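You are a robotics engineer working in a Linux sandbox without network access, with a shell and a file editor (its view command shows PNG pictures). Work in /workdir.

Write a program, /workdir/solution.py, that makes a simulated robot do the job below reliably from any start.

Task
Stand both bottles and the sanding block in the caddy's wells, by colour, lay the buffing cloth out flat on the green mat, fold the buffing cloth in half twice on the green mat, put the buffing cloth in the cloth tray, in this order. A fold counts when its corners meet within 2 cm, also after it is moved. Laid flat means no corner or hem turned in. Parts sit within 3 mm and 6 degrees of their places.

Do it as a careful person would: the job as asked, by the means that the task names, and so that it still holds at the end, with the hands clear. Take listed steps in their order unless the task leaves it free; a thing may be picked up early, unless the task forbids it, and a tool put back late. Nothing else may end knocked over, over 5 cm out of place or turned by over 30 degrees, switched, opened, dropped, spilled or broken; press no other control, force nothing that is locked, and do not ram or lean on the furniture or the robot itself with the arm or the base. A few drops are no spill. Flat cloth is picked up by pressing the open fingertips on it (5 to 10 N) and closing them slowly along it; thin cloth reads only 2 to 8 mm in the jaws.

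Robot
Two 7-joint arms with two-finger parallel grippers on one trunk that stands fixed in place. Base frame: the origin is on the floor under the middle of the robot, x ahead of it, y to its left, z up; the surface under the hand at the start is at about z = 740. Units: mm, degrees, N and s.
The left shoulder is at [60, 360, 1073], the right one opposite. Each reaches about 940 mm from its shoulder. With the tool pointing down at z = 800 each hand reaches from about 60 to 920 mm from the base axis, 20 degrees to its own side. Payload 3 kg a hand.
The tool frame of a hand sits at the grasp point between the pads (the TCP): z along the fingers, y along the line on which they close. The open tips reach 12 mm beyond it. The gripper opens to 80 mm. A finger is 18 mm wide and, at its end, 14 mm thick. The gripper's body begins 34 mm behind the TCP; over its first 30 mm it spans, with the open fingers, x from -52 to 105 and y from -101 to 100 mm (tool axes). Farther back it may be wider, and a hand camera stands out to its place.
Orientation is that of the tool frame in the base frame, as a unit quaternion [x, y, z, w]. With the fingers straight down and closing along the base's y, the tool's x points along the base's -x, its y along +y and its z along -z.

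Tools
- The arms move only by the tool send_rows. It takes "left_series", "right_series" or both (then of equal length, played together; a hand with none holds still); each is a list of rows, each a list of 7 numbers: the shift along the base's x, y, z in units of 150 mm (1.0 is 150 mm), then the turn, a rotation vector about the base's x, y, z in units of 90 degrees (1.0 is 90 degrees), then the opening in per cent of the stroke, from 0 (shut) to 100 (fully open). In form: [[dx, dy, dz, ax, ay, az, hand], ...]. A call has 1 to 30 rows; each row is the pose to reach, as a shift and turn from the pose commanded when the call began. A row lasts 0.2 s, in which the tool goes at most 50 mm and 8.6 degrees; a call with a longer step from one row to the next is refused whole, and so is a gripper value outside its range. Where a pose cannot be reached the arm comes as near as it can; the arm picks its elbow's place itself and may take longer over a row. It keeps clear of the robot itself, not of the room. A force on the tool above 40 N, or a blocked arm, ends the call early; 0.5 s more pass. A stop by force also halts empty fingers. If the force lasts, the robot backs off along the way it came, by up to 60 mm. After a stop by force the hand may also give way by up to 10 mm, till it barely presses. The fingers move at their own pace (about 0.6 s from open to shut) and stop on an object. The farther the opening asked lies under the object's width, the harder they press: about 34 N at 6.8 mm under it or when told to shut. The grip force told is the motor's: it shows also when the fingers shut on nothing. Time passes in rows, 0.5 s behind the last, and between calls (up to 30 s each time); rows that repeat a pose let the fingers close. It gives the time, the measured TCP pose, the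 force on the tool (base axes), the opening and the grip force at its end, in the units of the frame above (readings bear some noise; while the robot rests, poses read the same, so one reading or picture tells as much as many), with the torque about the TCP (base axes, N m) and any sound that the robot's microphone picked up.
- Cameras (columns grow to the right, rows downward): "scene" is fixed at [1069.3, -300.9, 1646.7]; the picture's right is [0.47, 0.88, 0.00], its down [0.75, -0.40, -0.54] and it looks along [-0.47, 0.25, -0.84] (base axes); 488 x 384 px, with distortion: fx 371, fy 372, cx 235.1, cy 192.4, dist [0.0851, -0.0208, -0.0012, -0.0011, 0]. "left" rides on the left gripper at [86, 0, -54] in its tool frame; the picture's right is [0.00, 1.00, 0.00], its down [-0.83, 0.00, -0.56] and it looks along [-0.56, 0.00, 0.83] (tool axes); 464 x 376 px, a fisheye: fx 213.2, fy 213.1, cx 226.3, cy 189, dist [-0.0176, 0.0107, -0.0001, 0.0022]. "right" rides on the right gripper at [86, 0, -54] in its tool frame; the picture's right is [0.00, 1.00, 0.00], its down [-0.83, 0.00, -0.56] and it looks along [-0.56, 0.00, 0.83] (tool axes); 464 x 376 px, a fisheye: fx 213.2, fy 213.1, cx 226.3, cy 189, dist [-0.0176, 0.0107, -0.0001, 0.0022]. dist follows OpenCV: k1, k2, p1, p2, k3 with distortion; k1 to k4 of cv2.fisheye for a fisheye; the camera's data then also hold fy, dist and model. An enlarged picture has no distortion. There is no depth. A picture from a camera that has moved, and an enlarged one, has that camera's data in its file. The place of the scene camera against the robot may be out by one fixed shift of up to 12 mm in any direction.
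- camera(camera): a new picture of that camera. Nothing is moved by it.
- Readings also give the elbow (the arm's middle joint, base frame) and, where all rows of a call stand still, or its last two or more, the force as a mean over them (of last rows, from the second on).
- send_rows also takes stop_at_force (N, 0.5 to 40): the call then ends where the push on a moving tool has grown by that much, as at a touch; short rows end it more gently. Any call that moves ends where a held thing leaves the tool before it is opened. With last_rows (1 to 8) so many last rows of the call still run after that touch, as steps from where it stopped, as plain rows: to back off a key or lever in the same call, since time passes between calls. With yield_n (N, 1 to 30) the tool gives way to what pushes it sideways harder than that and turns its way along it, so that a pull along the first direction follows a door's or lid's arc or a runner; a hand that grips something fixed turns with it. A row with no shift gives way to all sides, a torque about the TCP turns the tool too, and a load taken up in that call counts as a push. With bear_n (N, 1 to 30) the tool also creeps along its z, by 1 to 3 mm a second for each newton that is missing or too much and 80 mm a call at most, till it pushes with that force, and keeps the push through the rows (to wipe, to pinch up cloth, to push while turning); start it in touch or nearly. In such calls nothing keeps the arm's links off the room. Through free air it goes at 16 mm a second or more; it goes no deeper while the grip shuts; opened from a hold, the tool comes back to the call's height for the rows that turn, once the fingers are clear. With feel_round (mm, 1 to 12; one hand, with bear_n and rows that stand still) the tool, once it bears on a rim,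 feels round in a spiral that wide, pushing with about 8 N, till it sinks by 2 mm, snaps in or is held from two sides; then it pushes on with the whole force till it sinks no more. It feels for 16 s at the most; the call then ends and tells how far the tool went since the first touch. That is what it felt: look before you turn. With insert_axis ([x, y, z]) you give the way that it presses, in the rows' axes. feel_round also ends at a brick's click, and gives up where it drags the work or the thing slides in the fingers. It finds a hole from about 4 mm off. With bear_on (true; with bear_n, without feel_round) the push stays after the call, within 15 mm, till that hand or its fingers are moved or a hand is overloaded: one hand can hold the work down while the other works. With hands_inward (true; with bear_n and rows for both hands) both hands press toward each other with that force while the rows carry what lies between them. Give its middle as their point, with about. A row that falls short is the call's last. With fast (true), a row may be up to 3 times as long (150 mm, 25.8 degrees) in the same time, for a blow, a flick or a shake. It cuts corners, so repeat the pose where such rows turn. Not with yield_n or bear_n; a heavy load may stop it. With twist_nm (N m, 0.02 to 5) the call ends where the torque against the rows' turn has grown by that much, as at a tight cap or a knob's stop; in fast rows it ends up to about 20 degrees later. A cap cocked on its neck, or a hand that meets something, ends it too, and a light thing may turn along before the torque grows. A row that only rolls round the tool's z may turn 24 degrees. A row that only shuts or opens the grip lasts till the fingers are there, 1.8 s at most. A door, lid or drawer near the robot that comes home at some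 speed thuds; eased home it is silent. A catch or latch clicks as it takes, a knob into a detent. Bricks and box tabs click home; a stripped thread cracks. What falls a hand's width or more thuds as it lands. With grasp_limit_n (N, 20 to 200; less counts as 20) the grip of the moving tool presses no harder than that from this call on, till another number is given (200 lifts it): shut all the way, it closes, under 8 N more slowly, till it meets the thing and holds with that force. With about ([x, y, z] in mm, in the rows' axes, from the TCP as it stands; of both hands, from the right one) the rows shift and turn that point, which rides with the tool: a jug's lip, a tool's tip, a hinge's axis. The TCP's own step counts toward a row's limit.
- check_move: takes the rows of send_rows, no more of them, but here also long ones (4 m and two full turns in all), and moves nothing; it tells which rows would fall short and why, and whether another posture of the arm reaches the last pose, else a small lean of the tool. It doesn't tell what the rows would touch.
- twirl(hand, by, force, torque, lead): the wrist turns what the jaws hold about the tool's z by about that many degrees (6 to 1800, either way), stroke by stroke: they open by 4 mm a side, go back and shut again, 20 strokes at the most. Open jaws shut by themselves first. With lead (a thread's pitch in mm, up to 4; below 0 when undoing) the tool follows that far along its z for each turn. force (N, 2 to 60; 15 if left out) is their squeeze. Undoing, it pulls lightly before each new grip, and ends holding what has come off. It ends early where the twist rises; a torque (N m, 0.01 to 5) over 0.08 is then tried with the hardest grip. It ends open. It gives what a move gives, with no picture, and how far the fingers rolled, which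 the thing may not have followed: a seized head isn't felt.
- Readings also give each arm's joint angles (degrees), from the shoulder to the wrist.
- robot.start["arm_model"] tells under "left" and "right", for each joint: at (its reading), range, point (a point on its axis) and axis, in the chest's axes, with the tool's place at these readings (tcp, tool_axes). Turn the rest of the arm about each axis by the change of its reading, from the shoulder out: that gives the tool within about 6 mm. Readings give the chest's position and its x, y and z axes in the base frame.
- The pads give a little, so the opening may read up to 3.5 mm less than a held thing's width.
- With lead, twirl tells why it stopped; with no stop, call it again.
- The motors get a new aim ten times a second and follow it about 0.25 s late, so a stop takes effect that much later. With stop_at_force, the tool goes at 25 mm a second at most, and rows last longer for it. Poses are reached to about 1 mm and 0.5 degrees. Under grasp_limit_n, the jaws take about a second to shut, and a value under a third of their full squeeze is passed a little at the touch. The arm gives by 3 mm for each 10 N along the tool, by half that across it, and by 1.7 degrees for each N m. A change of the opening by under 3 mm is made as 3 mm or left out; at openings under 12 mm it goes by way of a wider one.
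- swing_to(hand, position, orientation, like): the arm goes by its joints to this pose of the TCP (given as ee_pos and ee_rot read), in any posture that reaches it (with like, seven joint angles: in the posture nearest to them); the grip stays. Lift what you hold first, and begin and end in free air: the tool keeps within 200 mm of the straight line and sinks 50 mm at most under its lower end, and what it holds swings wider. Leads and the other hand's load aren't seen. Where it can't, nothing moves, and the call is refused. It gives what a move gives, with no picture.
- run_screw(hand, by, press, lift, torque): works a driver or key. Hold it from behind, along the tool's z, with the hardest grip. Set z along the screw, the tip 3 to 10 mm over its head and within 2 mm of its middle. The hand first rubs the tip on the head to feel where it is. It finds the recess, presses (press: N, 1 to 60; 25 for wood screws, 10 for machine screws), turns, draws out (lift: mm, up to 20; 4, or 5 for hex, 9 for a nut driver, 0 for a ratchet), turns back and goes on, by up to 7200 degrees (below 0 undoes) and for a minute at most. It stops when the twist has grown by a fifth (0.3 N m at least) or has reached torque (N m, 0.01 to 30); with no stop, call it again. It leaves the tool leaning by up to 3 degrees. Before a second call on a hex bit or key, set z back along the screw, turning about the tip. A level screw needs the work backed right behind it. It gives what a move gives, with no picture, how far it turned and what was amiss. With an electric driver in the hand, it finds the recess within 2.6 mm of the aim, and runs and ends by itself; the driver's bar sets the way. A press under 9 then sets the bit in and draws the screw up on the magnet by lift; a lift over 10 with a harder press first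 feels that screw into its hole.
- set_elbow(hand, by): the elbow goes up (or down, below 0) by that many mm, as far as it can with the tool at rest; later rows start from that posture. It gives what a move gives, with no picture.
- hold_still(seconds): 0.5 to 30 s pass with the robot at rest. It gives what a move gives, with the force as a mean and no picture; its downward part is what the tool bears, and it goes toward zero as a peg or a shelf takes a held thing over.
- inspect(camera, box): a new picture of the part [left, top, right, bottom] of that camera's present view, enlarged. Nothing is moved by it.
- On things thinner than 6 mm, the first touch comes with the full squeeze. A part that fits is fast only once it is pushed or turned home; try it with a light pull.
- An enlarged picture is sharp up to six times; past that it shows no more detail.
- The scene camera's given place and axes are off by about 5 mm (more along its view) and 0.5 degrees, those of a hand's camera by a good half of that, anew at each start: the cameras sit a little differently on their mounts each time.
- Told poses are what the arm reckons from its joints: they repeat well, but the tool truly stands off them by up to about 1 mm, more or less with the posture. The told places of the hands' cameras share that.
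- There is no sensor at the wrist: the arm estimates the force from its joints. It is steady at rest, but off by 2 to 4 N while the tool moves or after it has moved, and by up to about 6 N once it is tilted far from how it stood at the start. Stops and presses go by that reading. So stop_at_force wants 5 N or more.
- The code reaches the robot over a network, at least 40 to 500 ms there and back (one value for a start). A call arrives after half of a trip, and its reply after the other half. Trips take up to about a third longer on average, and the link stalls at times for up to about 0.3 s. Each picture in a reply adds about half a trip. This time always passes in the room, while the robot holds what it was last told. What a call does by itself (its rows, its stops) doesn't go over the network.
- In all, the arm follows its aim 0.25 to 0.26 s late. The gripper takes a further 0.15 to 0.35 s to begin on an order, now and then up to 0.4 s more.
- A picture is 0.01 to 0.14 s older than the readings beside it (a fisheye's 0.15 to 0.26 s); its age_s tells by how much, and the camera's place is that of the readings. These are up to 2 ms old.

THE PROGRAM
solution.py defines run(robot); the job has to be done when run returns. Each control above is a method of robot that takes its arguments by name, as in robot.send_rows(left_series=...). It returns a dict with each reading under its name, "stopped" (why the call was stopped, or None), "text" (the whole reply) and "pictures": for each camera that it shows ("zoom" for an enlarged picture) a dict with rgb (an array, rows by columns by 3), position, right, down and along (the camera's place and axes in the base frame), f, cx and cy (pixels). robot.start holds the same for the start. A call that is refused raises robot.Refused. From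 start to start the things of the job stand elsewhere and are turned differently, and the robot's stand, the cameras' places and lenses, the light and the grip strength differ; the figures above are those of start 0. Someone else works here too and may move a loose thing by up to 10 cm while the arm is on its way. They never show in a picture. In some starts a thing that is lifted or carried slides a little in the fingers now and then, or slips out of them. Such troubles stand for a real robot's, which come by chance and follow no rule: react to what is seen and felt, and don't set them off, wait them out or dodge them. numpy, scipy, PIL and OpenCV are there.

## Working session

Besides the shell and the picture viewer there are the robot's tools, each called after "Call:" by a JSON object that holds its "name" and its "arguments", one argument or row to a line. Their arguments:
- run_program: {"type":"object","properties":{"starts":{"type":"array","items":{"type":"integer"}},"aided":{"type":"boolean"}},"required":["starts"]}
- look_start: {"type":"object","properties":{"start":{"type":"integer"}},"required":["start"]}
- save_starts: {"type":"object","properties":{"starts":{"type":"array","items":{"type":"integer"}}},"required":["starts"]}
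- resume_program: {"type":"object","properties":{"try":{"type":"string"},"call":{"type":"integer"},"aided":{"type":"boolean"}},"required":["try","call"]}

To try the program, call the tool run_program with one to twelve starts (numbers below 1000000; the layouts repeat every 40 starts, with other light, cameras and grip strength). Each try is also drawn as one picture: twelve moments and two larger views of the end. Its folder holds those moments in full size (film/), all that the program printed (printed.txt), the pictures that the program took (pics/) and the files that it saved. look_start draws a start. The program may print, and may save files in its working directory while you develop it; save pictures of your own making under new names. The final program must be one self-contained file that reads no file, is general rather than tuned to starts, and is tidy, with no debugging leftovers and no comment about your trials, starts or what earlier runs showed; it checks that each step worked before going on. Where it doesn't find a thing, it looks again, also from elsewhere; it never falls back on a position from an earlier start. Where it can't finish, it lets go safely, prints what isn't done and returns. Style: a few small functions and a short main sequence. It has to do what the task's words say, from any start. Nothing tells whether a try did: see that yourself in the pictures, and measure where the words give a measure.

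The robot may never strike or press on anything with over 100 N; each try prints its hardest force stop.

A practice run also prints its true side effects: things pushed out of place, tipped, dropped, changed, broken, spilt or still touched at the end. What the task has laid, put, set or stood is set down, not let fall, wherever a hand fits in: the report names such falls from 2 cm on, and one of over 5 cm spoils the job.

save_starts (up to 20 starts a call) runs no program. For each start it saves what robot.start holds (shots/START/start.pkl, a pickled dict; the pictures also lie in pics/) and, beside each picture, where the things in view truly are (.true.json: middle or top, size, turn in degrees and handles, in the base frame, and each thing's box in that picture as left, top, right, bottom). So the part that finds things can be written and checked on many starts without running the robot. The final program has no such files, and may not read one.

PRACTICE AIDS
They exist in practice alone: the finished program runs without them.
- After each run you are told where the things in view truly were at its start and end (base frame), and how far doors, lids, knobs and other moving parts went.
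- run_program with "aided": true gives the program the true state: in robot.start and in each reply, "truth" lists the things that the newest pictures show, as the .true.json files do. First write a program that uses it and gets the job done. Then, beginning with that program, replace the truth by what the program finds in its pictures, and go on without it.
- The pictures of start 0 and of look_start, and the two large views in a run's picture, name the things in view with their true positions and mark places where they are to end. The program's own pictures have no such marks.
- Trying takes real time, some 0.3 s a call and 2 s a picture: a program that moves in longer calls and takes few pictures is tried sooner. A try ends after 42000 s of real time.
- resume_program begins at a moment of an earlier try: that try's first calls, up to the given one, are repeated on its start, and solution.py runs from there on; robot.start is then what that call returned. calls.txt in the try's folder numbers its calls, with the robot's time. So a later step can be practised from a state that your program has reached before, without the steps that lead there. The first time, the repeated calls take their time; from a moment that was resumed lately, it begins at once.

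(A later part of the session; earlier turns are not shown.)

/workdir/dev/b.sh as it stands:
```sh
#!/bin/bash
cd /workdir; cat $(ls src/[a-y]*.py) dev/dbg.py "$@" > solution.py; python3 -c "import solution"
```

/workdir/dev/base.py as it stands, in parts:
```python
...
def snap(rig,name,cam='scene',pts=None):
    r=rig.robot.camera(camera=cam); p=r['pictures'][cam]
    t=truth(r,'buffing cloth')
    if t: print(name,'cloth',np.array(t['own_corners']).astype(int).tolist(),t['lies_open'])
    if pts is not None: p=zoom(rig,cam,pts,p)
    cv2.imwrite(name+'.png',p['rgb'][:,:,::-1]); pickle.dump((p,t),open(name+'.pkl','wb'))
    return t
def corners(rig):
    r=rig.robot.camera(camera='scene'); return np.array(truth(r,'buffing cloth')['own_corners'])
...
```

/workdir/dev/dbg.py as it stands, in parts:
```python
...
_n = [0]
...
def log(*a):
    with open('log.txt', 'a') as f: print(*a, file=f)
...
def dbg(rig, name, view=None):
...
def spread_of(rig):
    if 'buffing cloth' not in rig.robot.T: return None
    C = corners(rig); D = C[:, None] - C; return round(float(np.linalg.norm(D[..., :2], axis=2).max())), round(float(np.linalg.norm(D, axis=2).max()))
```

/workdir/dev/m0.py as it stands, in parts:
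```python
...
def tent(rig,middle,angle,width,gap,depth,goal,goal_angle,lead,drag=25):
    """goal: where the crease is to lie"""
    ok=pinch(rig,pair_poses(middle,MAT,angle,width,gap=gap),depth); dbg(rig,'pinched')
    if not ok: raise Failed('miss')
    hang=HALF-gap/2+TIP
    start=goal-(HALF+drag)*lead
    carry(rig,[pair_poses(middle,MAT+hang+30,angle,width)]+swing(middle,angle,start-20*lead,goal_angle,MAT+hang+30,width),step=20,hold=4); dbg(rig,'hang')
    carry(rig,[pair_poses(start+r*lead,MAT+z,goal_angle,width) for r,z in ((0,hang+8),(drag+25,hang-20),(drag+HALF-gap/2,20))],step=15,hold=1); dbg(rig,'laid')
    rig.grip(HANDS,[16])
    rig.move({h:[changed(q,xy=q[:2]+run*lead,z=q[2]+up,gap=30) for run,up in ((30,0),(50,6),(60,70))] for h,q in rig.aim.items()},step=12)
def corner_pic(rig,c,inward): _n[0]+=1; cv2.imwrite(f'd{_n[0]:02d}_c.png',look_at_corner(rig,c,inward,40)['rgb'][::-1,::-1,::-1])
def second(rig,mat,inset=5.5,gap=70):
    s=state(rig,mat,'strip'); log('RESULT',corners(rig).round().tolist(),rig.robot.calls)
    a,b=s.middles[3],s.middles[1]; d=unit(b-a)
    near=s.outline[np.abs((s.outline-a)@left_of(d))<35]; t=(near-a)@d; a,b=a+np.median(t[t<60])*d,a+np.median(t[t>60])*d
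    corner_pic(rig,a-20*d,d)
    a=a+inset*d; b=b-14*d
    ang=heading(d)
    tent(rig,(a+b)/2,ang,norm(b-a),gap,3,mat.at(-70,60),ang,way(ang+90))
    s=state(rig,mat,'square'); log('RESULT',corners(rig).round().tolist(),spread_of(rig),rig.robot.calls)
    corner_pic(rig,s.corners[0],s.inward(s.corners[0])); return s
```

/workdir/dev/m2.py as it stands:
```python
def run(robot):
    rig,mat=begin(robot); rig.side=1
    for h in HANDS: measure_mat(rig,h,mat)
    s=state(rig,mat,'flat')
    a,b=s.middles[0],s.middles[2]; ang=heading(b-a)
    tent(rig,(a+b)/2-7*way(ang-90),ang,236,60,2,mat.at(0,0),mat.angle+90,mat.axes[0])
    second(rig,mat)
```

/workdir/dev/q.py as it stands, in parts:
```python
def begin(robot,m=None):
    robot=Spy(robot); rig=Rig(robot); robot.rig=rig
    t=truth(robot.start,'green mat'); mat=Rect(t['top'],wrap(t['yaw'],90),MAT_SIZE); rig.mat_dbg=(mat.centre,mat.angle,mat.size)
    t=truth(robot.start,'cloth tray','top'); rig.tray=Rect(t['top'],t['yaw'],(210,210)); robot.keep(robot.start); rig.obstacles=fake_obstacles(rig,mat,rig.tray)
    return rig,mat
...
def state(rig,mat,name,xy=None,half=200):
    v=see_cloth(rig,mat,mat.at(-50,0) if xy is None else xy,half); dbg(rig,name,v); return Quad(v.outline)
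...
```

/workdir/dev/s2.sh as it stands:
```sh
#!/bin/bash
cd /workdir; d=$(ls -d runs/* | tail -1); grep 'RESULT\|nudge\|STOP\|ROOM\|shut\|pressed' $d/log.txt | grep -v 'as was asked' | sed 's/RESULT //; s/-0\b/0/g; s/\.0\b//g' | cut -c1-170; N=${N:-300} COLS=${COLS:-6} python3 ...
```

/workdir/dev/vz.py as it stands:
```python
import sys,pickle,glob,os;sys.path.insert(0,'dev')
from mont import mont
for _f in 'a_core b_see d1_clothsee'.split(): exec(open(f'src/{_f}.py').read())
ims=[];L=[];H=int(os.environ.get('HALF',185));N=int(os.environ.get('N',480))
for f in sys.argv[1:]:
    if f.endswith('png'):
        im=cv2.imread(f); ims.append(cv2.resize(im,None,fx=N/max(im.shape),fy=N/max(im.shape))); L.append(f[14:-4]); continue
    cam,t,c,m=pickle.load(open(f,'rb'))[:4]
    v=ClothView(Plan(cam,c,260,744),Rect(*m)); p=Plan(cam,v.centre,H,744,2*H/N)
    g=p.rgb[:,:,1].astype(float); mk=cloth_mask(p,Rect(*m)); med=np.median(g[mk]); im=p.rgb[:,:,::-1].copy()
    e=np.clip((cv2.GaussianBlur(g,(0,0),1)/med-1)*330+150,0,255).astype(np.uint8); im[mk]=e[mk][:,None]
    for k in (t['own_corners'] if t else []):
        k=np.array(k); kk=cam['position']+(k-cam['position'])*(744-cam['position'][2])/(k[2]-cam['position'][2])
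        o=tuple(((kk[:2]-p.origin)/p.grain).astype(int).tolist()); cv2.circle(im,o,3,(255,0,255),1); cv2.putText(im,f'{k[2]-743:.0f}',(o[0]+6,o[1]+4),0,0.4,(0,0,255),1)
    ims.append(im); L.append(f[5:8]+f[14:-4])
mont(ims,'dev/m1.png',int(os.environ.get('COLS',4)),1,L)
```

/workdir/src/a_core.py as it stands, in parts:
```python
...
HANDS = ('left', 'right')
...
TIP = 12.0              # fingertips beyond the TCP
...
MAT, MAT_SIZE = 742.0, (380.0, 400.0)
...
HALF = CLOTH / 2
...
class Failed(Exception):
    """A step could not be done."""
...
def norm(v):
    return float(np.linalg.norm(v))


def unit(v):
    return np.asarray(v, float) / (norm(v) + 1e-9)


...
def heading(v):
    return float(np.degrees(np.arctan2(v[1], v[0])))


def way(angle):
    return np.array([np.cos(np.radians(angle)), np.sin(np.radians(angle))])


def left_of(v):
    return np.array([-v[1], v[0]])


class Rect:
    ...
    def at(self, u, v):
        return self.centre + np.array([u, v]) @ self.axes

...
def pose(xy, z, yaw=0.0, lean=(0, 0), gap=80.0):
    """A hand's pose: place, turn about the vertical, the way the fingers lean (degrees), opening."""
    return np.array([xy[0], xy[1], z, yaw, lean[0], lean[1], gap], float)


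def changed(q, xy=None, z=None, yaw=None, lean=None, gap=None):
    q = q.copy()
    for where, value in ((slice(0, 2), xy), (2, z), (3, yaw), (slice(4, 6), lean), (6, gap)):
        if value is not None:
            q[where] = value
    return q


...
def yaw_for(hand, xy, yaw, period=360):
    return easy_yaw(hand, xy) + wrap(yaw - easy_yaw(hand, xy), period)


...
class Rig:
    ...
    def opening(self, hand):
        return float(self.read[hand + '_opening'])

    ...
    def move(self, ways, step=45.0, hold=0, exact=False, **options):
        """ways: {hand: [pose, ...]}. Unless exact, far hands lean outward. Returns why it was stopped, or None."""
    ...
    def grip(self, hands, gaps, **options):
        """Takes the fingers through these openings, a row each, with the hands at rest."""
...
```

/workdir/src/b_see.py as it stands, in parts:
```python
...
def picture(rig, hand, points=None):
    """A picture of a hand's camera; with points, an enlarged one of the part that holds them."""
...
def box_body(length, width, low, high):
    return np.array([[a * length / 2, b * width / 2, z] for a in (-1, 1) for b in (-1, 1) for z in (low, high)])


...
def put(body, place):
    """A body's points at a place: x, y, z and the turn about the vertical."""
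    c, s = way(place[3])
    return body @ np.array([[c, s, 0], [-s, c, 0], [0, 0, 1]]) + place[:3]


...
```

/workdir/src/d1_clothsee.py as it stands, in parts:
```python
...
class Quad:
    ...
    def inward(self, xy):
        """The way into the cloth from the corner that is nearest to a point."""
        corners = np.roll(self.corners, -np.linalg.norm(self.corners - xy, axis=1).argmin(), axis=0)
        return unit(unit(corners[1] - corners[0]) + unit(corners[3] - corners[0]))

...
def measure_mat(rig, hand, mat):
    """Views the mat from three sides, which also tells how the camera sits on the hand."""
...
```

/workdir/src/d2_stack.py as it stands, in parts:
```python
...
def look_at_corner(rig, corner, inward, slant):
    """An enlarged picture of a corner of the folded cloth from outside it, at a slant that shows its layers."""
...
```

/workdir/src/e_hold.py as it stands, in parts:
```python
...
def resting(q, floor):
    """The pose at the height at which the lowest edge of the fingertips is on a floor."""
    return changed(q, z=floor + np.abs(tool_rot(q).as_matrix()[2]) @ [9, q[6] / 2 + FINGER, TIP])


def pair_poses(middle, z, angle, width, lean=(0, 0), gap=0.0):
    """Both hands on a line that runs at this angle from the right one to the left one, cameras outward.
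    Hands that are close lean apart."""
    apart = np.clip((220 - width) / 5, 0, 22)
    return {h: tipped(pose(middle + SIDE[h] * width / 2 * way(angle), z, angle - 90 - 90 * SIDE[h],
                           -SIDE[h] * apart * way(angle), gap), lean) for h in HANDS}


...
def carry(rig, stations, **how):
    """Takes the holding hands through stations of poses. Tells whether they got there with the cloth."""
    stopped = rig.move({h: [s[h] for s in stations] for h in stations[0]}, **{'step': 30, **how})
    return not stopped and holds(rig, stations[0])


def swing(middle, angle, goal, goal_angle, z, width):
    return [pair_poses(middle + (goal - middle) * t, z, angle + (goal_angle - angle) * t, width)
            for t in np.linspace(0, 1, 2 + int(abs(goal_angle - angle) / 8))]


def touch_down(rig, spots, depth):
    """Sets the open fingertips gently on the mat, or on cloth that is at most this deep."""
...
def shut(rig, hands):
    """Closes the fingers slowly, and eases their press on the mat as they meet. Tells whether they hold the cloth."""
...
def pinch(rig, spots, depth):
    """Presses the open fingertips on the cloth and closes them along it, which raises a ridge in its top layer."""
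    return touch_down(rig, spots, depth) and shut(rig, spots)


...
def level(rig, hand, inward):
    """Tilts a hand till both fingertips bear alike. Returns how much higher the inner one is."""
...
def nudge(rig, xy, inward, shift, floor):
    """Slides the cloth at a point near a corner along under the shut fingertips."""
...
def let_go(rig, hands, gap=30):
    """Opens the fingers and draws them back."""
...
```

View /workdir/dev/m1.png

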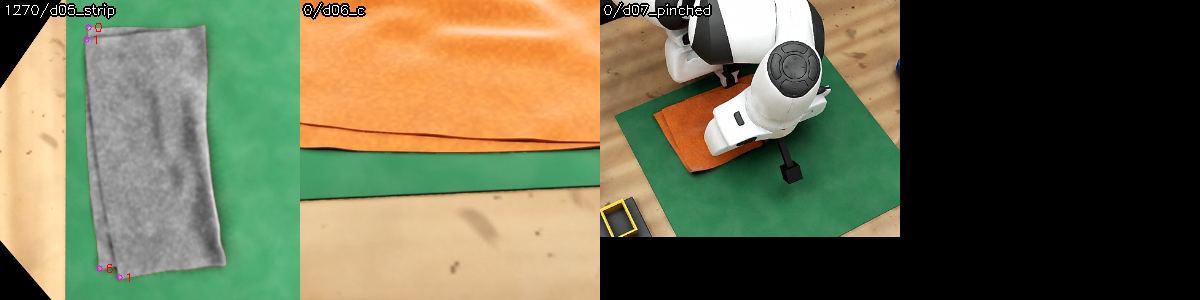

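```bash
cd /workdir; python3 - <<'E'
s=open('dev/m0.py').read()
s=s.replace("ok=pinch(rig,","ok=pinch2(rig,")
s+='''
def pinch2(rig,spots,depth):
    if not touch_down(rig,spots,depth): return False
    for h,q in spots.items(): level(rig,h,way(q[3]+90))
    gap=q[6]; log('RESULT forces',[rig.read[h+'_ft_force'] for h in spots])
    rig.read=rig.robot.send_rows(**{h+'_series':[[0,0,EASE/150,0,0,0,g/0.8] for g in np.linspace(gap-3,25,int((gap-25)/3))] for h in spots})
    log('RESULT forces',[rig.read[h+'_ft_force'] for h in spots])
    for h in spots: snap(rig,h,'mid',45)
    return shut(rig,spots)
EASE=1.0
'''
s=s.replace("; dbg(rig,'pinched')","").replace("; dbg(rig,'laid')","")
open('dev/m0.py','w').write(s)
E
sed -i 's/shut\\|pressed/shut\\|level/' dev/s2.sh; dev/b.sh dev/q.py dev/m0.py dev/m2.py
```

```text
(no output)
```

Call:
{"name": "resume_program", "arguments": {
  "try": "080_start0",
  "call": 70,
  "aided": true
}}

```text
start 0: the program crashed; ended at 318 s after 64 calls; force stops 2, the hardest at 85 N; side effects: buffing cloth is still touched; picture: runs/128_start0/film.png
truly, at the start (base frame, mm): polish bottle middle [852.0, -316.0, 790.0], turned -155.0 degrees; sealant bottle middle [525.0, -319.0, 786.0], turned 58.0 degrees; sanding block middle [676.0, -437.0, 763.0], turned -91.0 degrees; buffing cloth middle [568.0, 45.0, 763.0], its own corners [[608.0, -19.0, 743.0], [663.0, 52.0, 767.0], [519.0, 28.0, 743.0], [504.0, -41.0, 753.0]], 22% lying open; green mat top [609.0, -15.0, 742.0], turned 90.0 degrees; cloth tray top [691.0, 353.0, 744.0], turned 73.0 degrees; polishing caddy middle [680.0, -285.0, 754.0], turned -180.0 degrees; red plug middle [583.0, -530.0, 746.0], turned 90.0 degrees; right lamp cluster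 middle [485.0, -601.0, 804.0], turned 90.0 degrees; red plug middle [583.0, -580.0, 746.0], turned 90.0 degrees; red test lead middle [702.0, -555.0, 742.0]; cloth tray middle [691.0, 353.0, 752.0], turned 73.0 degrees; blue plug middle [583.0, -630.0, 746.0], turned 90.0 degrees; blue plug middle [583.0, -680.0, 746.0], turned 90.0 degrees
truly, at the end (base frame, mm): polish bottle middle [852.0, -316.0, 790.0], turned -155.0 degrees; sealant bottle middle [525.0, -319.0, 786.0], turned 58.0 degrees; sanding block middle [676.0, -437.0, 763.0], turned -91.0 degrees; buffing cloth middle [525.0, -11.0, 745.0], its own corners [[456.0, -163.0, 747.0], [453.0, -143.0, 748.0], [494.0, 142.0, 743.0], [452.0, 131.0, 749.0]], 51% lying open; green mat top [609.0, -15.0, 742.0], turned 90.0 degrees; cloth tray top [691.0, 353.0, 744.0], turned 73.0 degrees; polishing caddy middle [680.0, -285.0, 754.0], turned -180.0 degrees; cloth tray middle [691.0, 353.0, 752.0], turned 73.0 degrees
Traceback (most recent call last):
  File "solution.py", line 1981, in run
    second(rig,mat)
    ~~~~~~^^^^^^^^^
  File "solution.py", line 1962, in second
    tent(rig,(a+b)/2,ang,norm(b-a),gap,3,mat.at(-70,60),ang,way(ang+90))
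    ~~~~^^^^^^^^^^^^^^^^^^^^^^^^^^^^^^^^^^^^^^^^^^^^^^^^^^^^^^^^^^^^^^^^
  File "solution.py", line 1947, in tent
    if not ok: raise Failed('miss')
               ^^^^^^^^^^^^^^^^^^^^
<run_path>.Failed: miss
```

```bash
cd /workdir; COLS=5 dev/s2.sh 'd0[2-9]|d1'
```

```text
  level left 0.22
  level right 0.64
  level right 0.06
forces [[-4, 3.1, 14.6], [-3.3, -1, 14]]
  STOP call 33 stopped in row 5 (right hand): the held thing left the tool; the commanded pose is now the measured one
forces [[0.4, 0.1, 0.5], [1.2, 0.4, -1.2]]
  shut [2.3, 2.1] call 37
[[448, -165, 743], [445, -146, 744], [479, 147, 744], [449, 129, 752]] 45
  level left 0.29
  STOP call 57 stopped in row 3 (right hand): the force on the tool passed its limit at 85 N (the readings are from after the stop); the commanded pose is now the measure
  level right 0.65
  STOP call 59 stopped in row 3 (right hand): the force on the tool passed its limit at 73 N (the readings are from after the stop); the commanded pose is now the measure
  level right 0.23
forces [[0.5, 0.3, 1.5], [2, 1, 0.4]]
forces [[0.7, 1, 0.4], [1.3, 0.3, -1.1]]
  shut [2.1, 0] call 64
```

View /workdir/dev/m1.png

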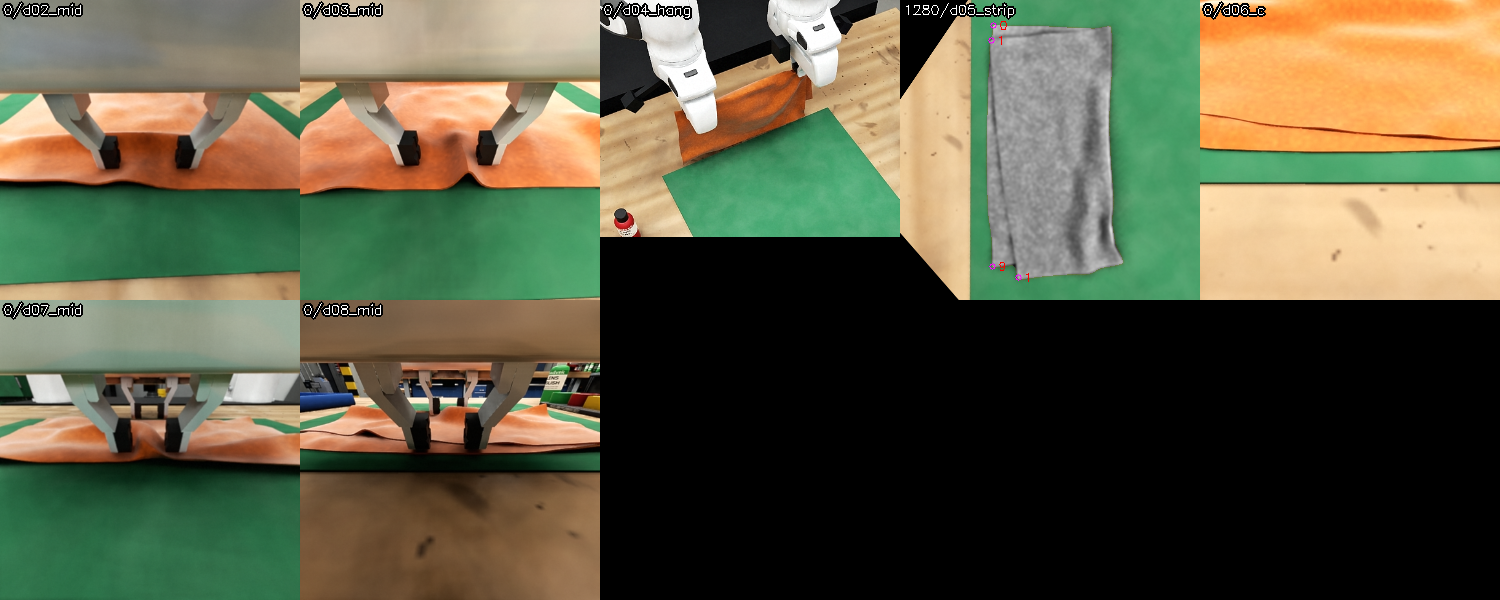

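```bash
cd /workdir; python3 - <<'E'
s=open('dev/m0.py').read()
s=s[:s.index('def pinch2')]
s=s.replace("    corner_pic(rig,a-20*d,d)\n","    nudge(rig,a+30*d,d,push*d,MAT); state(rig,mat,'nudged'); log('RESULT',corners(rig).round().tolist(),rig.robot.calls)\n").replace("inset=5.5,gap=70","inset=11,gap=62,push=18")
s+='''
LEVEL_PRESS=8
def pinch2(rig,spots,depth):
    if not touch_down(rig,spots,depth): return False
    for h,q in spots.items(): level(rig,h,way(q[3]+90))
    for _ in range(3):
        gaps={h:rig.opening(h) for h in spots}
        rig.read=rig.robot.send_rows(**{h+'_series':[[0,0,0,0,0,0,g/0.8] for g in np.linspace(gaps[h]-3,25,max(2,int((max(gaps.values())-25)/3)))] for h in spots})
        log('RESULT forces',[(rig.read[h+'_ft_force'][2],rig.opening(h),rig.read[h+'_gripper_force']) for h in spots])
        if not rig.read['stopped']: break
        for h in spots: rig.grip([h],[rig.opening(h)]*2,bear_n=7)
    for h in spots: snap(rig,h,'mid',45)
    ok=shut(rig,spots); snap(rig,'right','shut',45); return ok
'''
open('dev/m0.py','w').write(s)
E
cat > dev/m2.py <<'E'
def run(robot):
    rig,mat=begin(robot); rig.side=1
    for h in HANDS: measure_mat(rig,h,mat)
    try: second(rig,mat)
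    except Failed: pass
E
dev/b.sh dev/q.py dev/m0.py dev/m2.py
```

```text
(no output)
```

Call:
{"name": "resume_program", "arguments": {
  "try": "125_start0",
  "call": 111,
  "aided": true
}}

```text
start 0: the program ran to its end; ended at 381 s after 57 calls; force stops 3, the hardest at 74 N; side effects: none; picture: runs/129_start0/film.png
truly, at the start (base frame, mm): polish bottle middle [852.0, -316.0, 790.0], turned -155.0 degrees; sealant bottle middle [525.0, -319.0, 786.0], turned 58.0 degrees; sanding block middle [676.0, -437.0, 763.0], turned -91.0 degrees; buffing cloth middle [568.0, 45.0, 763.0], its own corners [[608.0, -19.0, 743.0], [663.0, 52.0, 767.0], [519.0, 28.0, 743.0], [504.0, -41.0, 753.0]], 22% lying open; green mat top [609.0, -15.0, 742.0], turned 90.0 degrees; cloth tray top [691.0, 353.0, 744.0], turned 73.0 degrees; polishing caddy middle [680.0, -285.0, 754.0], turned -180.0 degrees; red plug middle [583.0, -530.0, 746.0], turned 90.0 degrees; right lamp cluster middle [485.0, -601.0, 804.0], turned 90.0 degrees; red plug middle [583.0, -580.0, 746.0], turned 90.0 degrees; red test lead middle [702.0, -555.0, 742.0]; cloth tray middle [691.0, 353.0, 752.0], turned 73.0 degrees; blue plug middle [583.0, -630.0, 746.0], turned 90.0 degrees; blue plug middle [583.0, -680.0, 746.0], turned 90.0 degrees
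truly, at the end (base frame, mm): polish bottle middle [852.0, -316.0, 790.0], turned -155.0 degrees; sealant bottle middle [525.0, -319.0, 786.0], turned 58.0 degrees; sanding block middle [676.0, -437.0, 763.0], turned -91.0 degrees; buffing cloth middle [569.0, -59.0, 753.0], its own corners [[543.0, -127.0, 743.0], [483.0, -120.0, 745.0], [481.0, -120.0, 743.0], [573.0, -65.0, 743.0]], 28% lying open; green mat top [609.0, -15.0, 742.0], turned 90.0 degrees; cloth tray top [691.0, 353.0, 744.0], turned 73.0 degrees; polishing caddy middle [680.0, -285.0, 754.0], turned -180.0 degrees; red plug middle [583.0, -530.0, 746.0], turned 90.0 degrees; right lamp cluster middle [485.0, -601.0, 804.0], turned 90.0 degrees; red plug middle [583.0, -580.0, 746.0], turned 90.0 degrees
```

```bash
cd /workdir; COLS=4 dev/s2.sh 'd0[2-9]|d1'
```

```text
[[448, -163, 743], [447, -161, 744], [446, 132, 744], [449, 130, 743]] 22
  nudge [18.  0.] 3.2 -1.4 0.8
d02_nudged t 320.2 call 29 [80, 79.6] [[448, -163, 743], [447, -158, 745], [446, 130, 744], [449, 130, 743]] 0.5
[[448, -163, 743], [447, -158, 745], [446, 130, 744], [449, 130, 743]] 29
  STOP call 36 stopped in row 2 (right hand): the force on the tool passed its limit at 74 N (the readings are from after the stop); the commanded pose is now the measure
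  level left 0.08
  STOP call 38 stopped in row 3 (right hand): the force on the tool passed its limit at 53 N (the readings are from after the stop); the commanded pose is now the measure
  level right 0.64
  STOP call 40 stopped in row 3 (right hand): the force on the tool passed its limit at 66 N (the readings are from after the stop); the commanded pose is now the measure
  level right 0.05
forces [(0.4, 24.3, 0.1), (0.4, 24.3, 1)]
  shut [2.1, 1.9] call 45
d05_shut call 46 [2.1, 1.9] [[573, -14, 761], [450, -15, 761]] [[451, -162, 743], [449, -146, 745], [440, 117, 744], [450, 130, 746]]
[[543, -127, 743], [483, -120, 745], [481, -120, 743], [573, -65, 743]] (107, 107) 55
```

View /workdir/dev/m1.png

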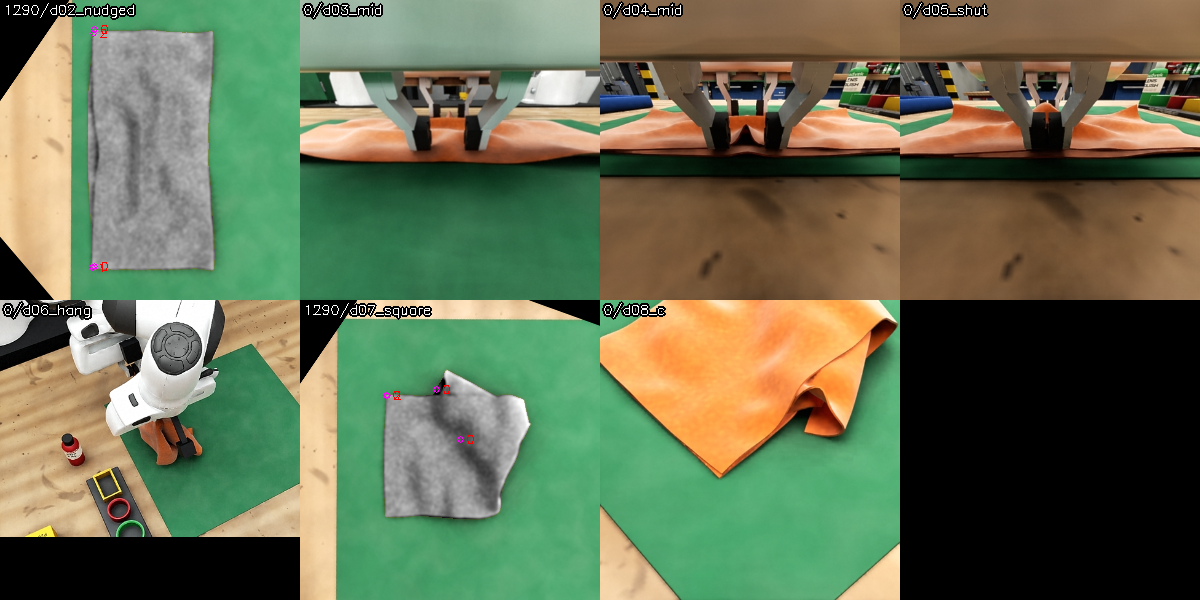

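```bash
cd /workdir; cat > dev/m0.py <<'E'
def require(c,p):
    if not c: log('RESULT WOULD FAIL',p)
def corner_pic(rig,c,inward): _n[0]+=1; cv2.imwrite(f'd{_n[0]:02d}_c.png',look_at_corner(rig,c,inward,40)['rgb'][::-1,::-1,::-1])
def lay(rig,middle,angle,width,goal,goal_angle,lead,drag=25,gap=60):
    hang=HALF-gap/2+TIP
    start=goal-(HALF+drag)*lead
    carry(rig,[pair_poses(middle,MAT+hang+30,angle,width)]+swing(middle,angle,start-20*lead,goal_angle,MAT+hang+30,width),step=20,hold=4); dbg(rig,'hang')
    carry(rig,[pair_poses(start+r*lead,MAT+z,goal_angle,width) for r,z in ((0,hang+8),(drag+25,hang-20),(drag+HALF-gap/2,22))],step=15,hold=1)
    rig.grip(HANDS,[16])
    rig.move({h:[changed(q,xy=q[:2]+run*lead,z=q[2]+up,gap=30) for run,up in ((30,0),(50,6),(60,70))] for h,q in rig.aim.items()},step=12)
LEVEL_PRESS=8
def close(rig,spots,ease=0):
    for _ in range(3):
        gaps={h:rig.opening(h) for h in spots}
        rig.read=rig.robot.send_rows(**{h+'_series':[[0,0,ease/150,0,0,0,g/0.8] for g in np.linspace(gaps[h]-3,25,max(2,int((max(gaps.values())-25)/3)))] for h in spots})
        log('RESULT forces',[(rig.read[h+'_ft_force'][2],rig.opening(h),rig.read[h+'_gripper_force']) for h in spots])
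        if not rig.read['stopped']: break
    for h in spots: snap(rig,h,'mid',45)
    ok=shut(rig,spots); snap(rig,'right','shut',45)
    if not ok: raise Failed('miss')
def second(rig,mat,inset=14,gap=62,push=20,back=42):
    s=state(rig,mat,'strip'); log('RESULT',corners(rig).round().tolist(),rig.robot.calls)
    a,b=s.middles[3],s.middles[1]; d=unit(b-a); ang=heading(d)
    near=s.outline[np.abs((s.outline-a)@left_of(d))<35]; t=(near-a)@d; a,b=a+np.median(t[t<60])*d,a+np.median(t[t>60])*d
    a=a+inset*d; b=b-(back-push)*d; w=norm(b-a)
    spots=pair_poses((a+b)/2,MAT,ang,w,gap=gap); far,nr='left','right'
    q=resting(spots[far],MAT); path=[changed(q,xy=q[:2]-t*push*d) for t in np.linspace(1,0,8)]
    touch_down(rig,{far:path[0]},3); level(rig,far,way(q[3]+90))
    rig.read=rig.robot.send_rows(**{far+'_series':[[*(t*push*d/150),0.5/150,0,0,0,gap/0.8] for t in np.linspace(0,1,8)]})
    q=spots[nr]
    rig.move({nr:[changed(q,xy=q[:2]-60*d,z=950)]}); rig.move({nr:[resting(q,MAT+40),resting(q,MAT+6)]},step=30,exact=True,hold=1); snap(rig,nr,'over',45)
    rig.move({nr:[resting(q,MAT-1.5)]},step=1.4,exact=True,stop_at_force=12); level(rig,nr,way(q[3]+90))
    close(rig,spots)
    lay(rig,(a+b)/2,ang,w,mat.at(-70,60),ang,way(ang+90))
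    s=state(rig,mat,'square'); log('RESULT',corners(rig).round().tolist(),spread_of(rig),rig.robot.calls)
    corner_pic(rig,s.corners[0],s.inward(s.corners[0])); return s
E
sed -i "s/grep 'RESULT.*level' /grep 'RESULT\\\\|  nudge\\\\|STOP\\\\|ROOM\\\\|  shut\\\\|  level' /; s/cut -c1-170/cut -c1-110/" dev/s2.sh; dev/b.sh dev/q.py dev/m0.py dev/m2.py
```

```text
(no output)
```

Call:
{"name": "resume_program", "arguments": {
  "try": "125_start0",
  "call": 111,
  "aided": true
}}

```text
start 0: the program ran to its end; ended at 356 s after 45 calls; force stops 3, the hardest at 88 N; side effects: buffing cloth is still touched; picture: runs/130_start0/film.png
truly, at the start (base frame, mm): polish bottle middle [852.0, -316.0, 790.0], turned -155.0 degrees; sealant bottle middle [525.0, -319.0, 786.0], turned 58.0 degrees; sanding block middle [676.0, -437.0, 763.0], turned -91.0 degrees; buffing cloth middle [568.0, 45.0, 763.0], its own corners [[608.0, -19.0, 743.0], [663.0, 52.0, 767.0], [519.0, 28.0, 743.0], [504.0, -41.0, 753.0]], 22% lying open; green mat top [609.0, -15.0, 742.0], turned 90.0 degrees; cloth tray top [691.0, 353.0, 744.0], turned 73.0 degrees; polishing caddy middle [680.0, -285.0, 754.0], turned -180.0 degrees; red plug middle [583.0, -530.0, 746.0], turned 90.0 degrees; right lamp cluster middle [485.0, -601.0, 804.0], turned 90.0 degrees; red plug middle [583.0, -580.0, 746.0], turned 90.0 degrees; red test lead middle [702.0, -555.0, 742.0]; cloth tray middle [691.0, 353.0, 752.0], turned 73.0 degrees; blue plug middle [583.0, -630.0, 746.0], turned 90.0 degrees; blue plug middle [583.0, -680.0, 746.0], turned 90.0 degrees
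truly, at the end (base frame, mm): polish bottle middle [852.0, -316.0, 790.0], turned -155.0 degrees; sealant bottle middle [525.0, -319.0, 786.0], turned 58.0 degrees; sanding block middle [676.0, -437.0, 763.0], turned -91.0 degrees; buffing cloth middle [518.0, -16.0, 745.0], its own corners [[447.0, -162.0, 743.0], [448.0, -148.0, 745.0], [445.0, 115.0, 745.0], [449.0, 130.0, 747.0]], 50% lying open; green mat top [609.0, -15.0, 742.0], turned 90.0 degrees; cloth tray top [691.0, 353.0, 744.0], turned 73.0 degrees; polishing caddy middle [680.0, -285.0, 754.0], turned -180.0 degrees; cloth tray middle [691.0, 353.0, 752.0], turned 73.0 degrees
```

```bash
cd /workdir; COLS=4 dev/s2.sh 'd0[2-9]|d1'
```

```text
[[448, -163, 743], [447, -161, 744], [446, 132, 744], [449, 130, 743]] 23
  level left 0.03
  STOP call 35 stopped in row 3 (right hand): the force on the tool passed its limit at 88 N (the readings are
  level right -1.25
  STOP call 37 stopped in row 2 (right hand): the force on the tool passed its limit at 50 N (the readings are
  level right 0.74
  STOP call 39 stopped in row 3 (right hand): the force on the tool passed its limit at 78 N (the readings are
  level right 0.05
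forces [(0.4, 24.1, 0.2), (1.6, 24.5, 0.1)]
  shut [0, 2.1] call 44
```

View /workdir/dev/m1.png

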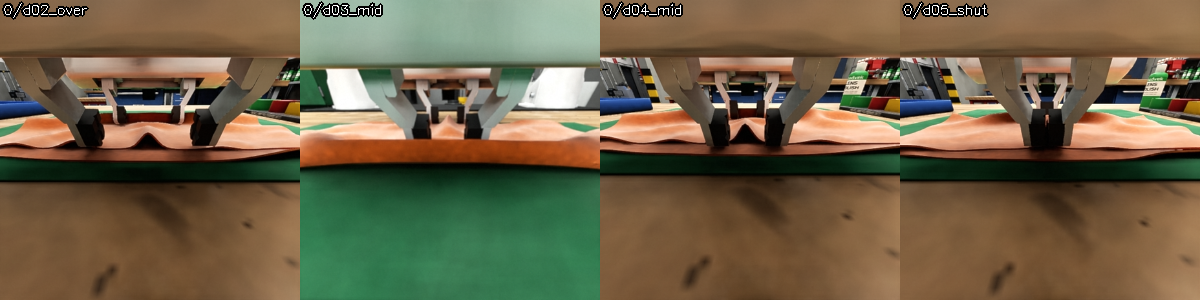

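```bash
cd /workdir; cat > dev/m2.py <<'E'
def run(robot):
    rig,mat=begin(robot); rig.side=1; gap=62
    for h in HANDS: measure_mat(rig,h,mat)
    s=state(rig,mat,'strip')
    a,b=s.middles[3],s.middles[1]; d=unit(b-a); ang=heading(d)
    near=s.outline[np.abs((s.outline-a)@left_of(d))<35]; t=(near-a)@d; a,b=a+np.median(t[t<60])*d,a+np.median(t[t>60])*d
    far,nr='left','right'
    q=resting(pose(b-6*d,0,ang-180,gap=gap),MAT); q[3]=yaw_for(far,b,q[3])
    touch_down(rig,{far:q},3); level(rig,far,way(q[3]+90))
    rig.grip([far],np.linspace(gap-3,25,12)); snap(rig,far,'mid',45); shut(rig,[far]); snap(rig,far,'shut',45)
    p=pose(a-50*d,MAT+45,ang,15*d); rig.move({nr:[changed(p,z=950),p]},hold=1)
    q=rig.aim[far]
    for run,z in ((0,20),(10,40),(35,45),(60,45),(90,45)):
        rig.move({far:[changed(q,xy=q[:2]+run*d,z=MAT+z)]},step=8,hold=1)
        rig.move({nr:[changed(p,xy=p[:2]+run*d)]},hold=1)
        _n[0]+=1; cv2.imwrite(f'd{_n[0]:02d}_{run}.png',picture(rig,nr,put(box_body(150,240,0,50),[*(a+(run+60)*d),MAT,ang]))['rgb'][::-1,::-1,::-1]); log('RESULT',corners(rig).round().tolist(),rig.robot.calls)
    dbg(rig,'end')
E
dev/b.sh dev/q.py dev/m0.py dev/m2.py
```

```text
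(no output)
```

Call:
{"name": "resume_program", "arguments": {
  "try": "125_start0",
  "call": 111,
  "aided": true
}}

```text
start 0: the program ran to its end; ended at 354 s after 54 calls; force stops 0; side effects: buffing cloth is still touched; picture: runs/131_start0/film.png
truly, at the start (base frame, mm): polish bottle middle [852.0, -316.0, 790.0], turned -155.0 degrees; sealant bottle middle [525.0, -319.0, 786.0], turned 58.0 degrees; sanding block middle [676.0, -437.0, 763.0], turned -91.0 degrees; buffing cloth middle [568.0, 45.0, 763.0], its own corners [[608.0, -19.0, 743.0], [663.0, 52.0, 767.0], [519.0, 28.0, 743.0], [504.0, -41.0, 753.0]], 22% lying open; green mat top [609.0, -15.0, 742.0], turned 90.0 degrees; cloth tray top [691.0, 353.0, 744.0], turned 73.0 degrees; polishing caddy middle [680.0, -285.0, 754.0], turned -180.0 degrees; red plug middle [583.0, -530.0, 746.0], turned 90.0 degrees; right lamp cluster middle [485.0, -601.0, 804.0], turned 90.0 degrees; red plug middle [583.0, -580.0, 746.0], turned 90.0 degrees; red test lead middle [702.0, -555.0, 742.0]; cloth tray middle [691.0, 353.0, 752.0], turned 73.0 degrees; blue plug middle [583.0, -630.0, 746.0], turned 90.0 degrees; blue plug middle [583.0, -680.0, 746.0], turned 90.0 degrees
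truly, at the end (base frame, mm): polish bottle middle [852.0, -316.0, 790.0], turned -155.0 degrees; sealant bottle middle [525.0, -319.0, 786.0], turned 58.0 degrees; sanding block middle [676.0, -437.0, 763.0], turned -91.0 degrees; buffing cloth middle [595.0, -20.0, 754.0], its own corners [[510.0, -112.0, 743.0], [517.0, -103.0, 745.0], [514.0, 65.0, 747.0], [506.0, 78.0, 748.0]], 38% lying open; green mat top [609.0, -15.0, 742.0], turned 90.0 degrees; cloth tray top [691.0, 353.0, 744.0], turned 73.0 degrees; polishing caddy middle [680.0, -285.0, 754.0], turned -180.0 degrees; cloth tray middle [691.0, 353.0, 752.0], turned 73.0 degrees
```

```bash
cd /workdir; COLS=4 N=360 dev/s2.sh 'd0[2-9]|d1'
```

```text
  level left 0.44
  level left 0.21
  shut [2.1] call 36
[[455, -162, 743], [459, -152, 745], [460, 118, 749], [457, 132, 747]] 41
[[458, -154, 743], [462, -143, 745], [466, 108, 749], [462, 123, 747]] 44
[[473, -139, 743], [478, -128, 745], [477, 92, 749], [471, 106, 747]] 47
[[489, -126, 743], [494, -116, 745], [492, 79, 748], [486, 92, 748]] 50
[[510, -112, 743], [517, -103, 745], [514, 65, 747], [506, 78, 748]] 53
```

View /workdir/dev/m1.png

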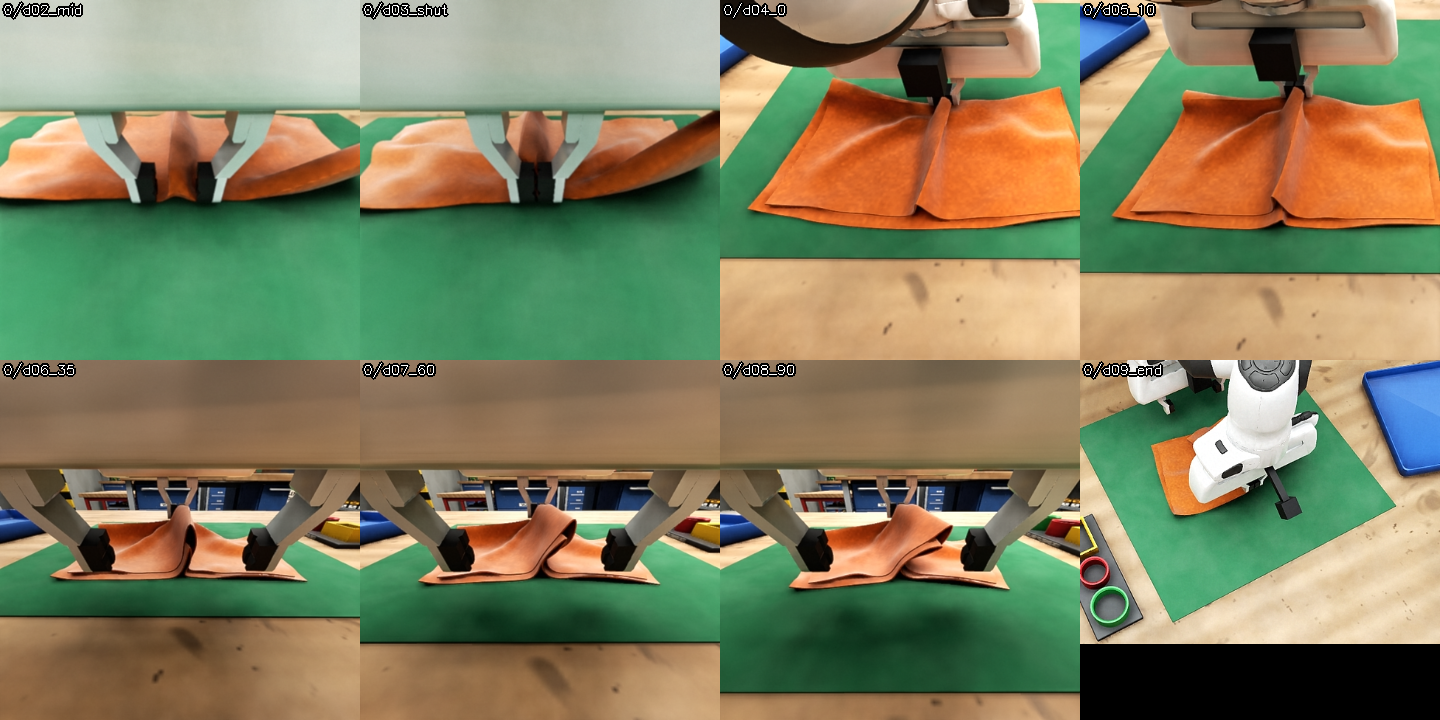

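```bash
cd /workdir; python3 - <<'E'
s=open('dev/m0.py').read()
s=s[:s.index('def close')]+'''
def four(rig,e,o):
    C=corners(rig); return ' '.join(f'{(c-C[0])[:2]@e:.0f},{(c-C[0])[:2]@o:.0f},{c[2]-C[0][2]:.0f}' for c in C[[3,1,2]])+f' => {spread_of(rig)} @{rig.robot.calls}'
def second(rig,mat,gap=62,steps=((0,20),(10,40),(30,45)),inset=6,z=22,cross=20):
    s=state(rig,mat,'strip')
    a,b=s.middles[3],s.middles[1]; d=unit(b-a); ang=heading(d)
    near=s.outline[np.abs((s.outline-a)@left_of(d))<35]; t=(near-a)@d; a,b=a+np.median(t[t<60])*d,a+np.median(t[t>60])*d
    far,nr='left','right'
    q=resting(pose(b-inset*d,0,ang-180,gap=gap),MAT); q[3]=yaw_for(far,b,q[3])
    touch_down(rig,{far:q},3); level(rig,far,way(q[3]+90))
    rig.grip([far],np.linspace(gap-3,25,12))
    if not shut(rig,[far]): raise Failed('miss')
    q=rig.aim[far]; run=steps[-1][0]
    a,b=a+(run+cross)*d,b+(run-inset)*d; w=norm(b-a); pair=pair_poses((a+b)/2,MAT+z,ang,w,gap=80)
    rig.move({far:[changed(q,xy=q[:2]+r*d,z=MAT+h) for r,h in steps[:-1]]+[changed(pair[far],z=MAT+steps[-1][1],gap=0)]},step=8,hold=1)
    p=pair[nr]; rig.move({nr:[changed(p,xy=a-70*d,z=950),changed(p,xy=a-50*d,z=p[2]+10)]},hold=1)
    _n[0]+=1; cv2.imwrite(f'd{_n[0]:02d}_ridge.png',picture(rig,nr,put(box_body(30,120,0,60),[*(a-20*d),MAT,ang]))['rgb'][::-1,::-1,::-1]); log('RESULT',corners(rig).round().tolist(),rig.robot.calls)
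    rig.move({nr:[p]},step=12,hold=1); rig.grip([nr],np.linspace(70,0,10)); rig.grip([nr],[0]); log('RESULT open',rig.opening(nr))
    lay(rig,(a+b)/2,ang,w,mat.at(-50,60),ang,way(ang+90))
    s=state(rig,mat,'square'); log('RESULT',four(rig,-left_of(d),-d))
    corner_pic(rig,s.corners[0],s.inward(s.corners[0])); return s
'''
open('dev/m0.py','w').write(s)
E
cat > dev/m2.py <<'E'
def run(robot):
    rig,mat=begin(robot); rig.side=1
    for h in HANDS: measure_mat(rig,h,mat)
    try: second(rig,mat)
    except Failed: pass
E
dev/b.sh dev/q.py dev/m0.py dev/m2.py
```

```text
(no output)
```

Call:
{"name": "resume_program", "arguments": {
  "try": "125_start0",
  "call": 111,
  "aided": true
}}

```text
start 0: the program ran to its end; ended at 377 s after 49 calls; force stops 0; side effects: none; picture: runs/132_start0/film.png
truly, at the start (base frame, mm): polish bottle middle [852.0, -316.0, 790.0], turned -155.0 degrees; sealant bottle middle [525.0, -319.0, 786.0], turned 58.0 degrees; sanding block middle [676.0, -437.0, 763.0], turned -91.0 degrees; buffing cloth middle [568.0, 45.0, 763.0], its own corners [[608.0, -19.0, 743.0], [663.0, 52.0, 767.0], [519.0, 28.0, 743.0], [504.0, -41.0, 753.0]], 22% lying open; green mat top [609.0, -15.0, 742.0], turned 90.0 degrees; cloth tray top [691.0, 353.0, 744.0], turned 73.0 degrees; polishing caddy middle [680.0, -285.0, 754.0], turned -180.0 degrees; red plug middle [583.0, -530.0, 746.0], turned 90.0 degrees; right lamp cluster middle [485.0, -601.0, 804.0], turned 90.0 degrees; red plug middle [583.0, -580.0, 746.0], turned 90.0 degrees; red test lead middle [702.0, -555.0, 742.0]; cloth tray middle [691.0, 353.0, 752.0], turned 73.0 degrees; blue plug middle [583.0, -630.0, 746.0], turned 90.0 degrees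; blue plug middle [583.0, -680.0, 746.0], turned 90.0 degrees
truly, at the end (base frame, mm): polish bottle middle [852.0, -316.0, 790.0], turned -155.0 degrees; sealant bottle middle [525.0, -319.0, 786.0], turned 58.0 degrees; sanding block middle [676.0, -437.0, 763.0], turned -91.0 degrees; buffing cloth middle [552.0, -4.0, 748.0], its own corners [[469.0, -79.0, 747.0], [460.0, -40.0, 743.0], [499.0, -76.0, 743.0], [526.0, -103.0, 743.0]], 29% lying open; green mat top [609.0, -15.0, 742.0], turned 90.0 degrees; cloth tray top [691.0, 353.0, 744.0], turned 73.0 degrees; polishing caddy middle [680.0, -285.0, 754.0], turned -180.0 degrees
```

```bash
cd /workdir; COLS=4 N=330 dev/s2.sh 'd0[2-9]|d1'
```

```text
  level left 0.28
  STOP call 31 stopped in row 1 (left hand): the held thing left the tool; the commanded pose is now the measu
  shut [2.1] call 32
[[467, -144, 743], [471, -133, 745], [475, 90, 750], [471, 112, 747]] 35
open 3.6
25,-57,-4 -39,9,-4 -3,-30,-4 => (91, 91) @47
```

View /workdir/dev/m1.png

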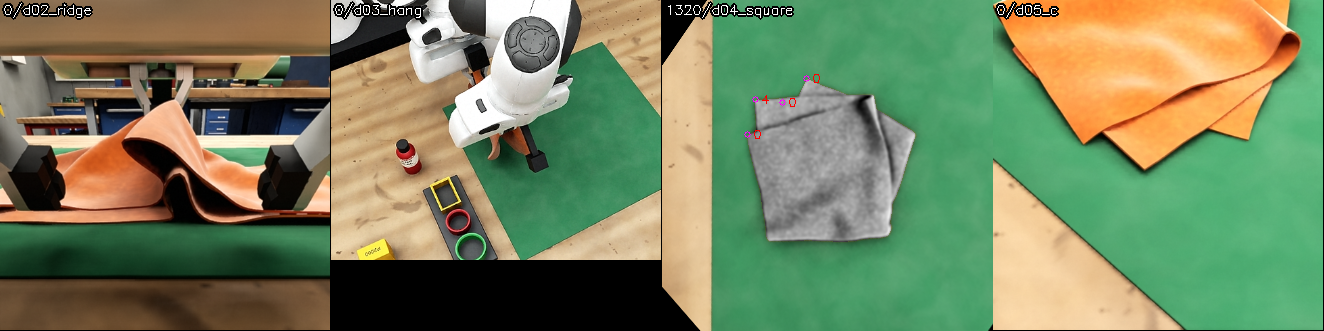

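```bash
cd /workdir; cat >> dev/m0.py <<'E'
def gath(rig,y):
    C=corners(rig); return f'low {147-(y-C[0,1]):.0f},{147-(C[3,1]-y):.0f} top {147-(y-C[1,1]):.0f},{147-(C[2,1]-y):.0f} dx {C[1,0]-C[0,0]:.0f},{C[2,0]-C[3,0]:.0f} @{rig.robot.calls}'
def ridge_pic(rig,nr,a,d,name):
    _n[0]+=1; cv2.imwrite(f'd{_n[0]:02d}_{name}.png',picture(rig,nr,put(box_body(90,150,0,50),[*(a+30*d),MAT,heading(d)]))['rgb'][::-1,::-1,::-1]); log('RESULT',name,gath(rig,a[1]))
def strip_line(rig,mat):
    s=state(rig,mat,'strip')
    a,b=s.middles[3],s.middles[1]; d=unit(b-a)
    near=s.outline[np.abs((s.outline-a)@left_of(d))<35]; t=(near-a)@d; return a+np.median(t[t<60])*d,a+np.median(t[t>60])*d,d
E
cat > dev/m2.py <<'E'
def run(robot):
    rig,mat=begin(robot); rig.side=1; gap=62
    for h in HANDS: measure_mat(rig,h,mat)
    a,b,d=strip_line(rig,mat); ang=heading(d)
    far,nr='left','right'
    q=resting(pose(b-3*d,0,ang-180,gap=gap),MAT); q[3]=yaw_for(far,b,q[3])
    touch_down(rig,{far:q},3); level(rig,far,way(q[3]+90))
    rig.grip([far],np.linspace(gap-3,25,12)); snap(rig,far,'mid',30); shut(rig,[far])
    p=pose(a-80*d,MAT+45,ang,25*d); rig.move({nr:[changed(p,z=950),p]},hold=1)
    q=rig.aim[far]
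    for run,z,t in ((0,20,10),(5,40,22),(15,45,25),(25,45,25),(35,45,25),(35,25,10)):
        rig.move({far:[changed(q,xy=q[:2]+run*d,z=MAT+z,lean=t*d)]},step=8,hold=1)
        ridge_pic(rig,nr,a+run*d,d,f'{run}_{z}_{t}')
    let_go(rig,[far]); ridge_pic(rig,nr,a+run*d,d,'free')
E
dev/b.sh dev/q.py dev/m0.py dev/m2.py
```

```text
(no output)
```

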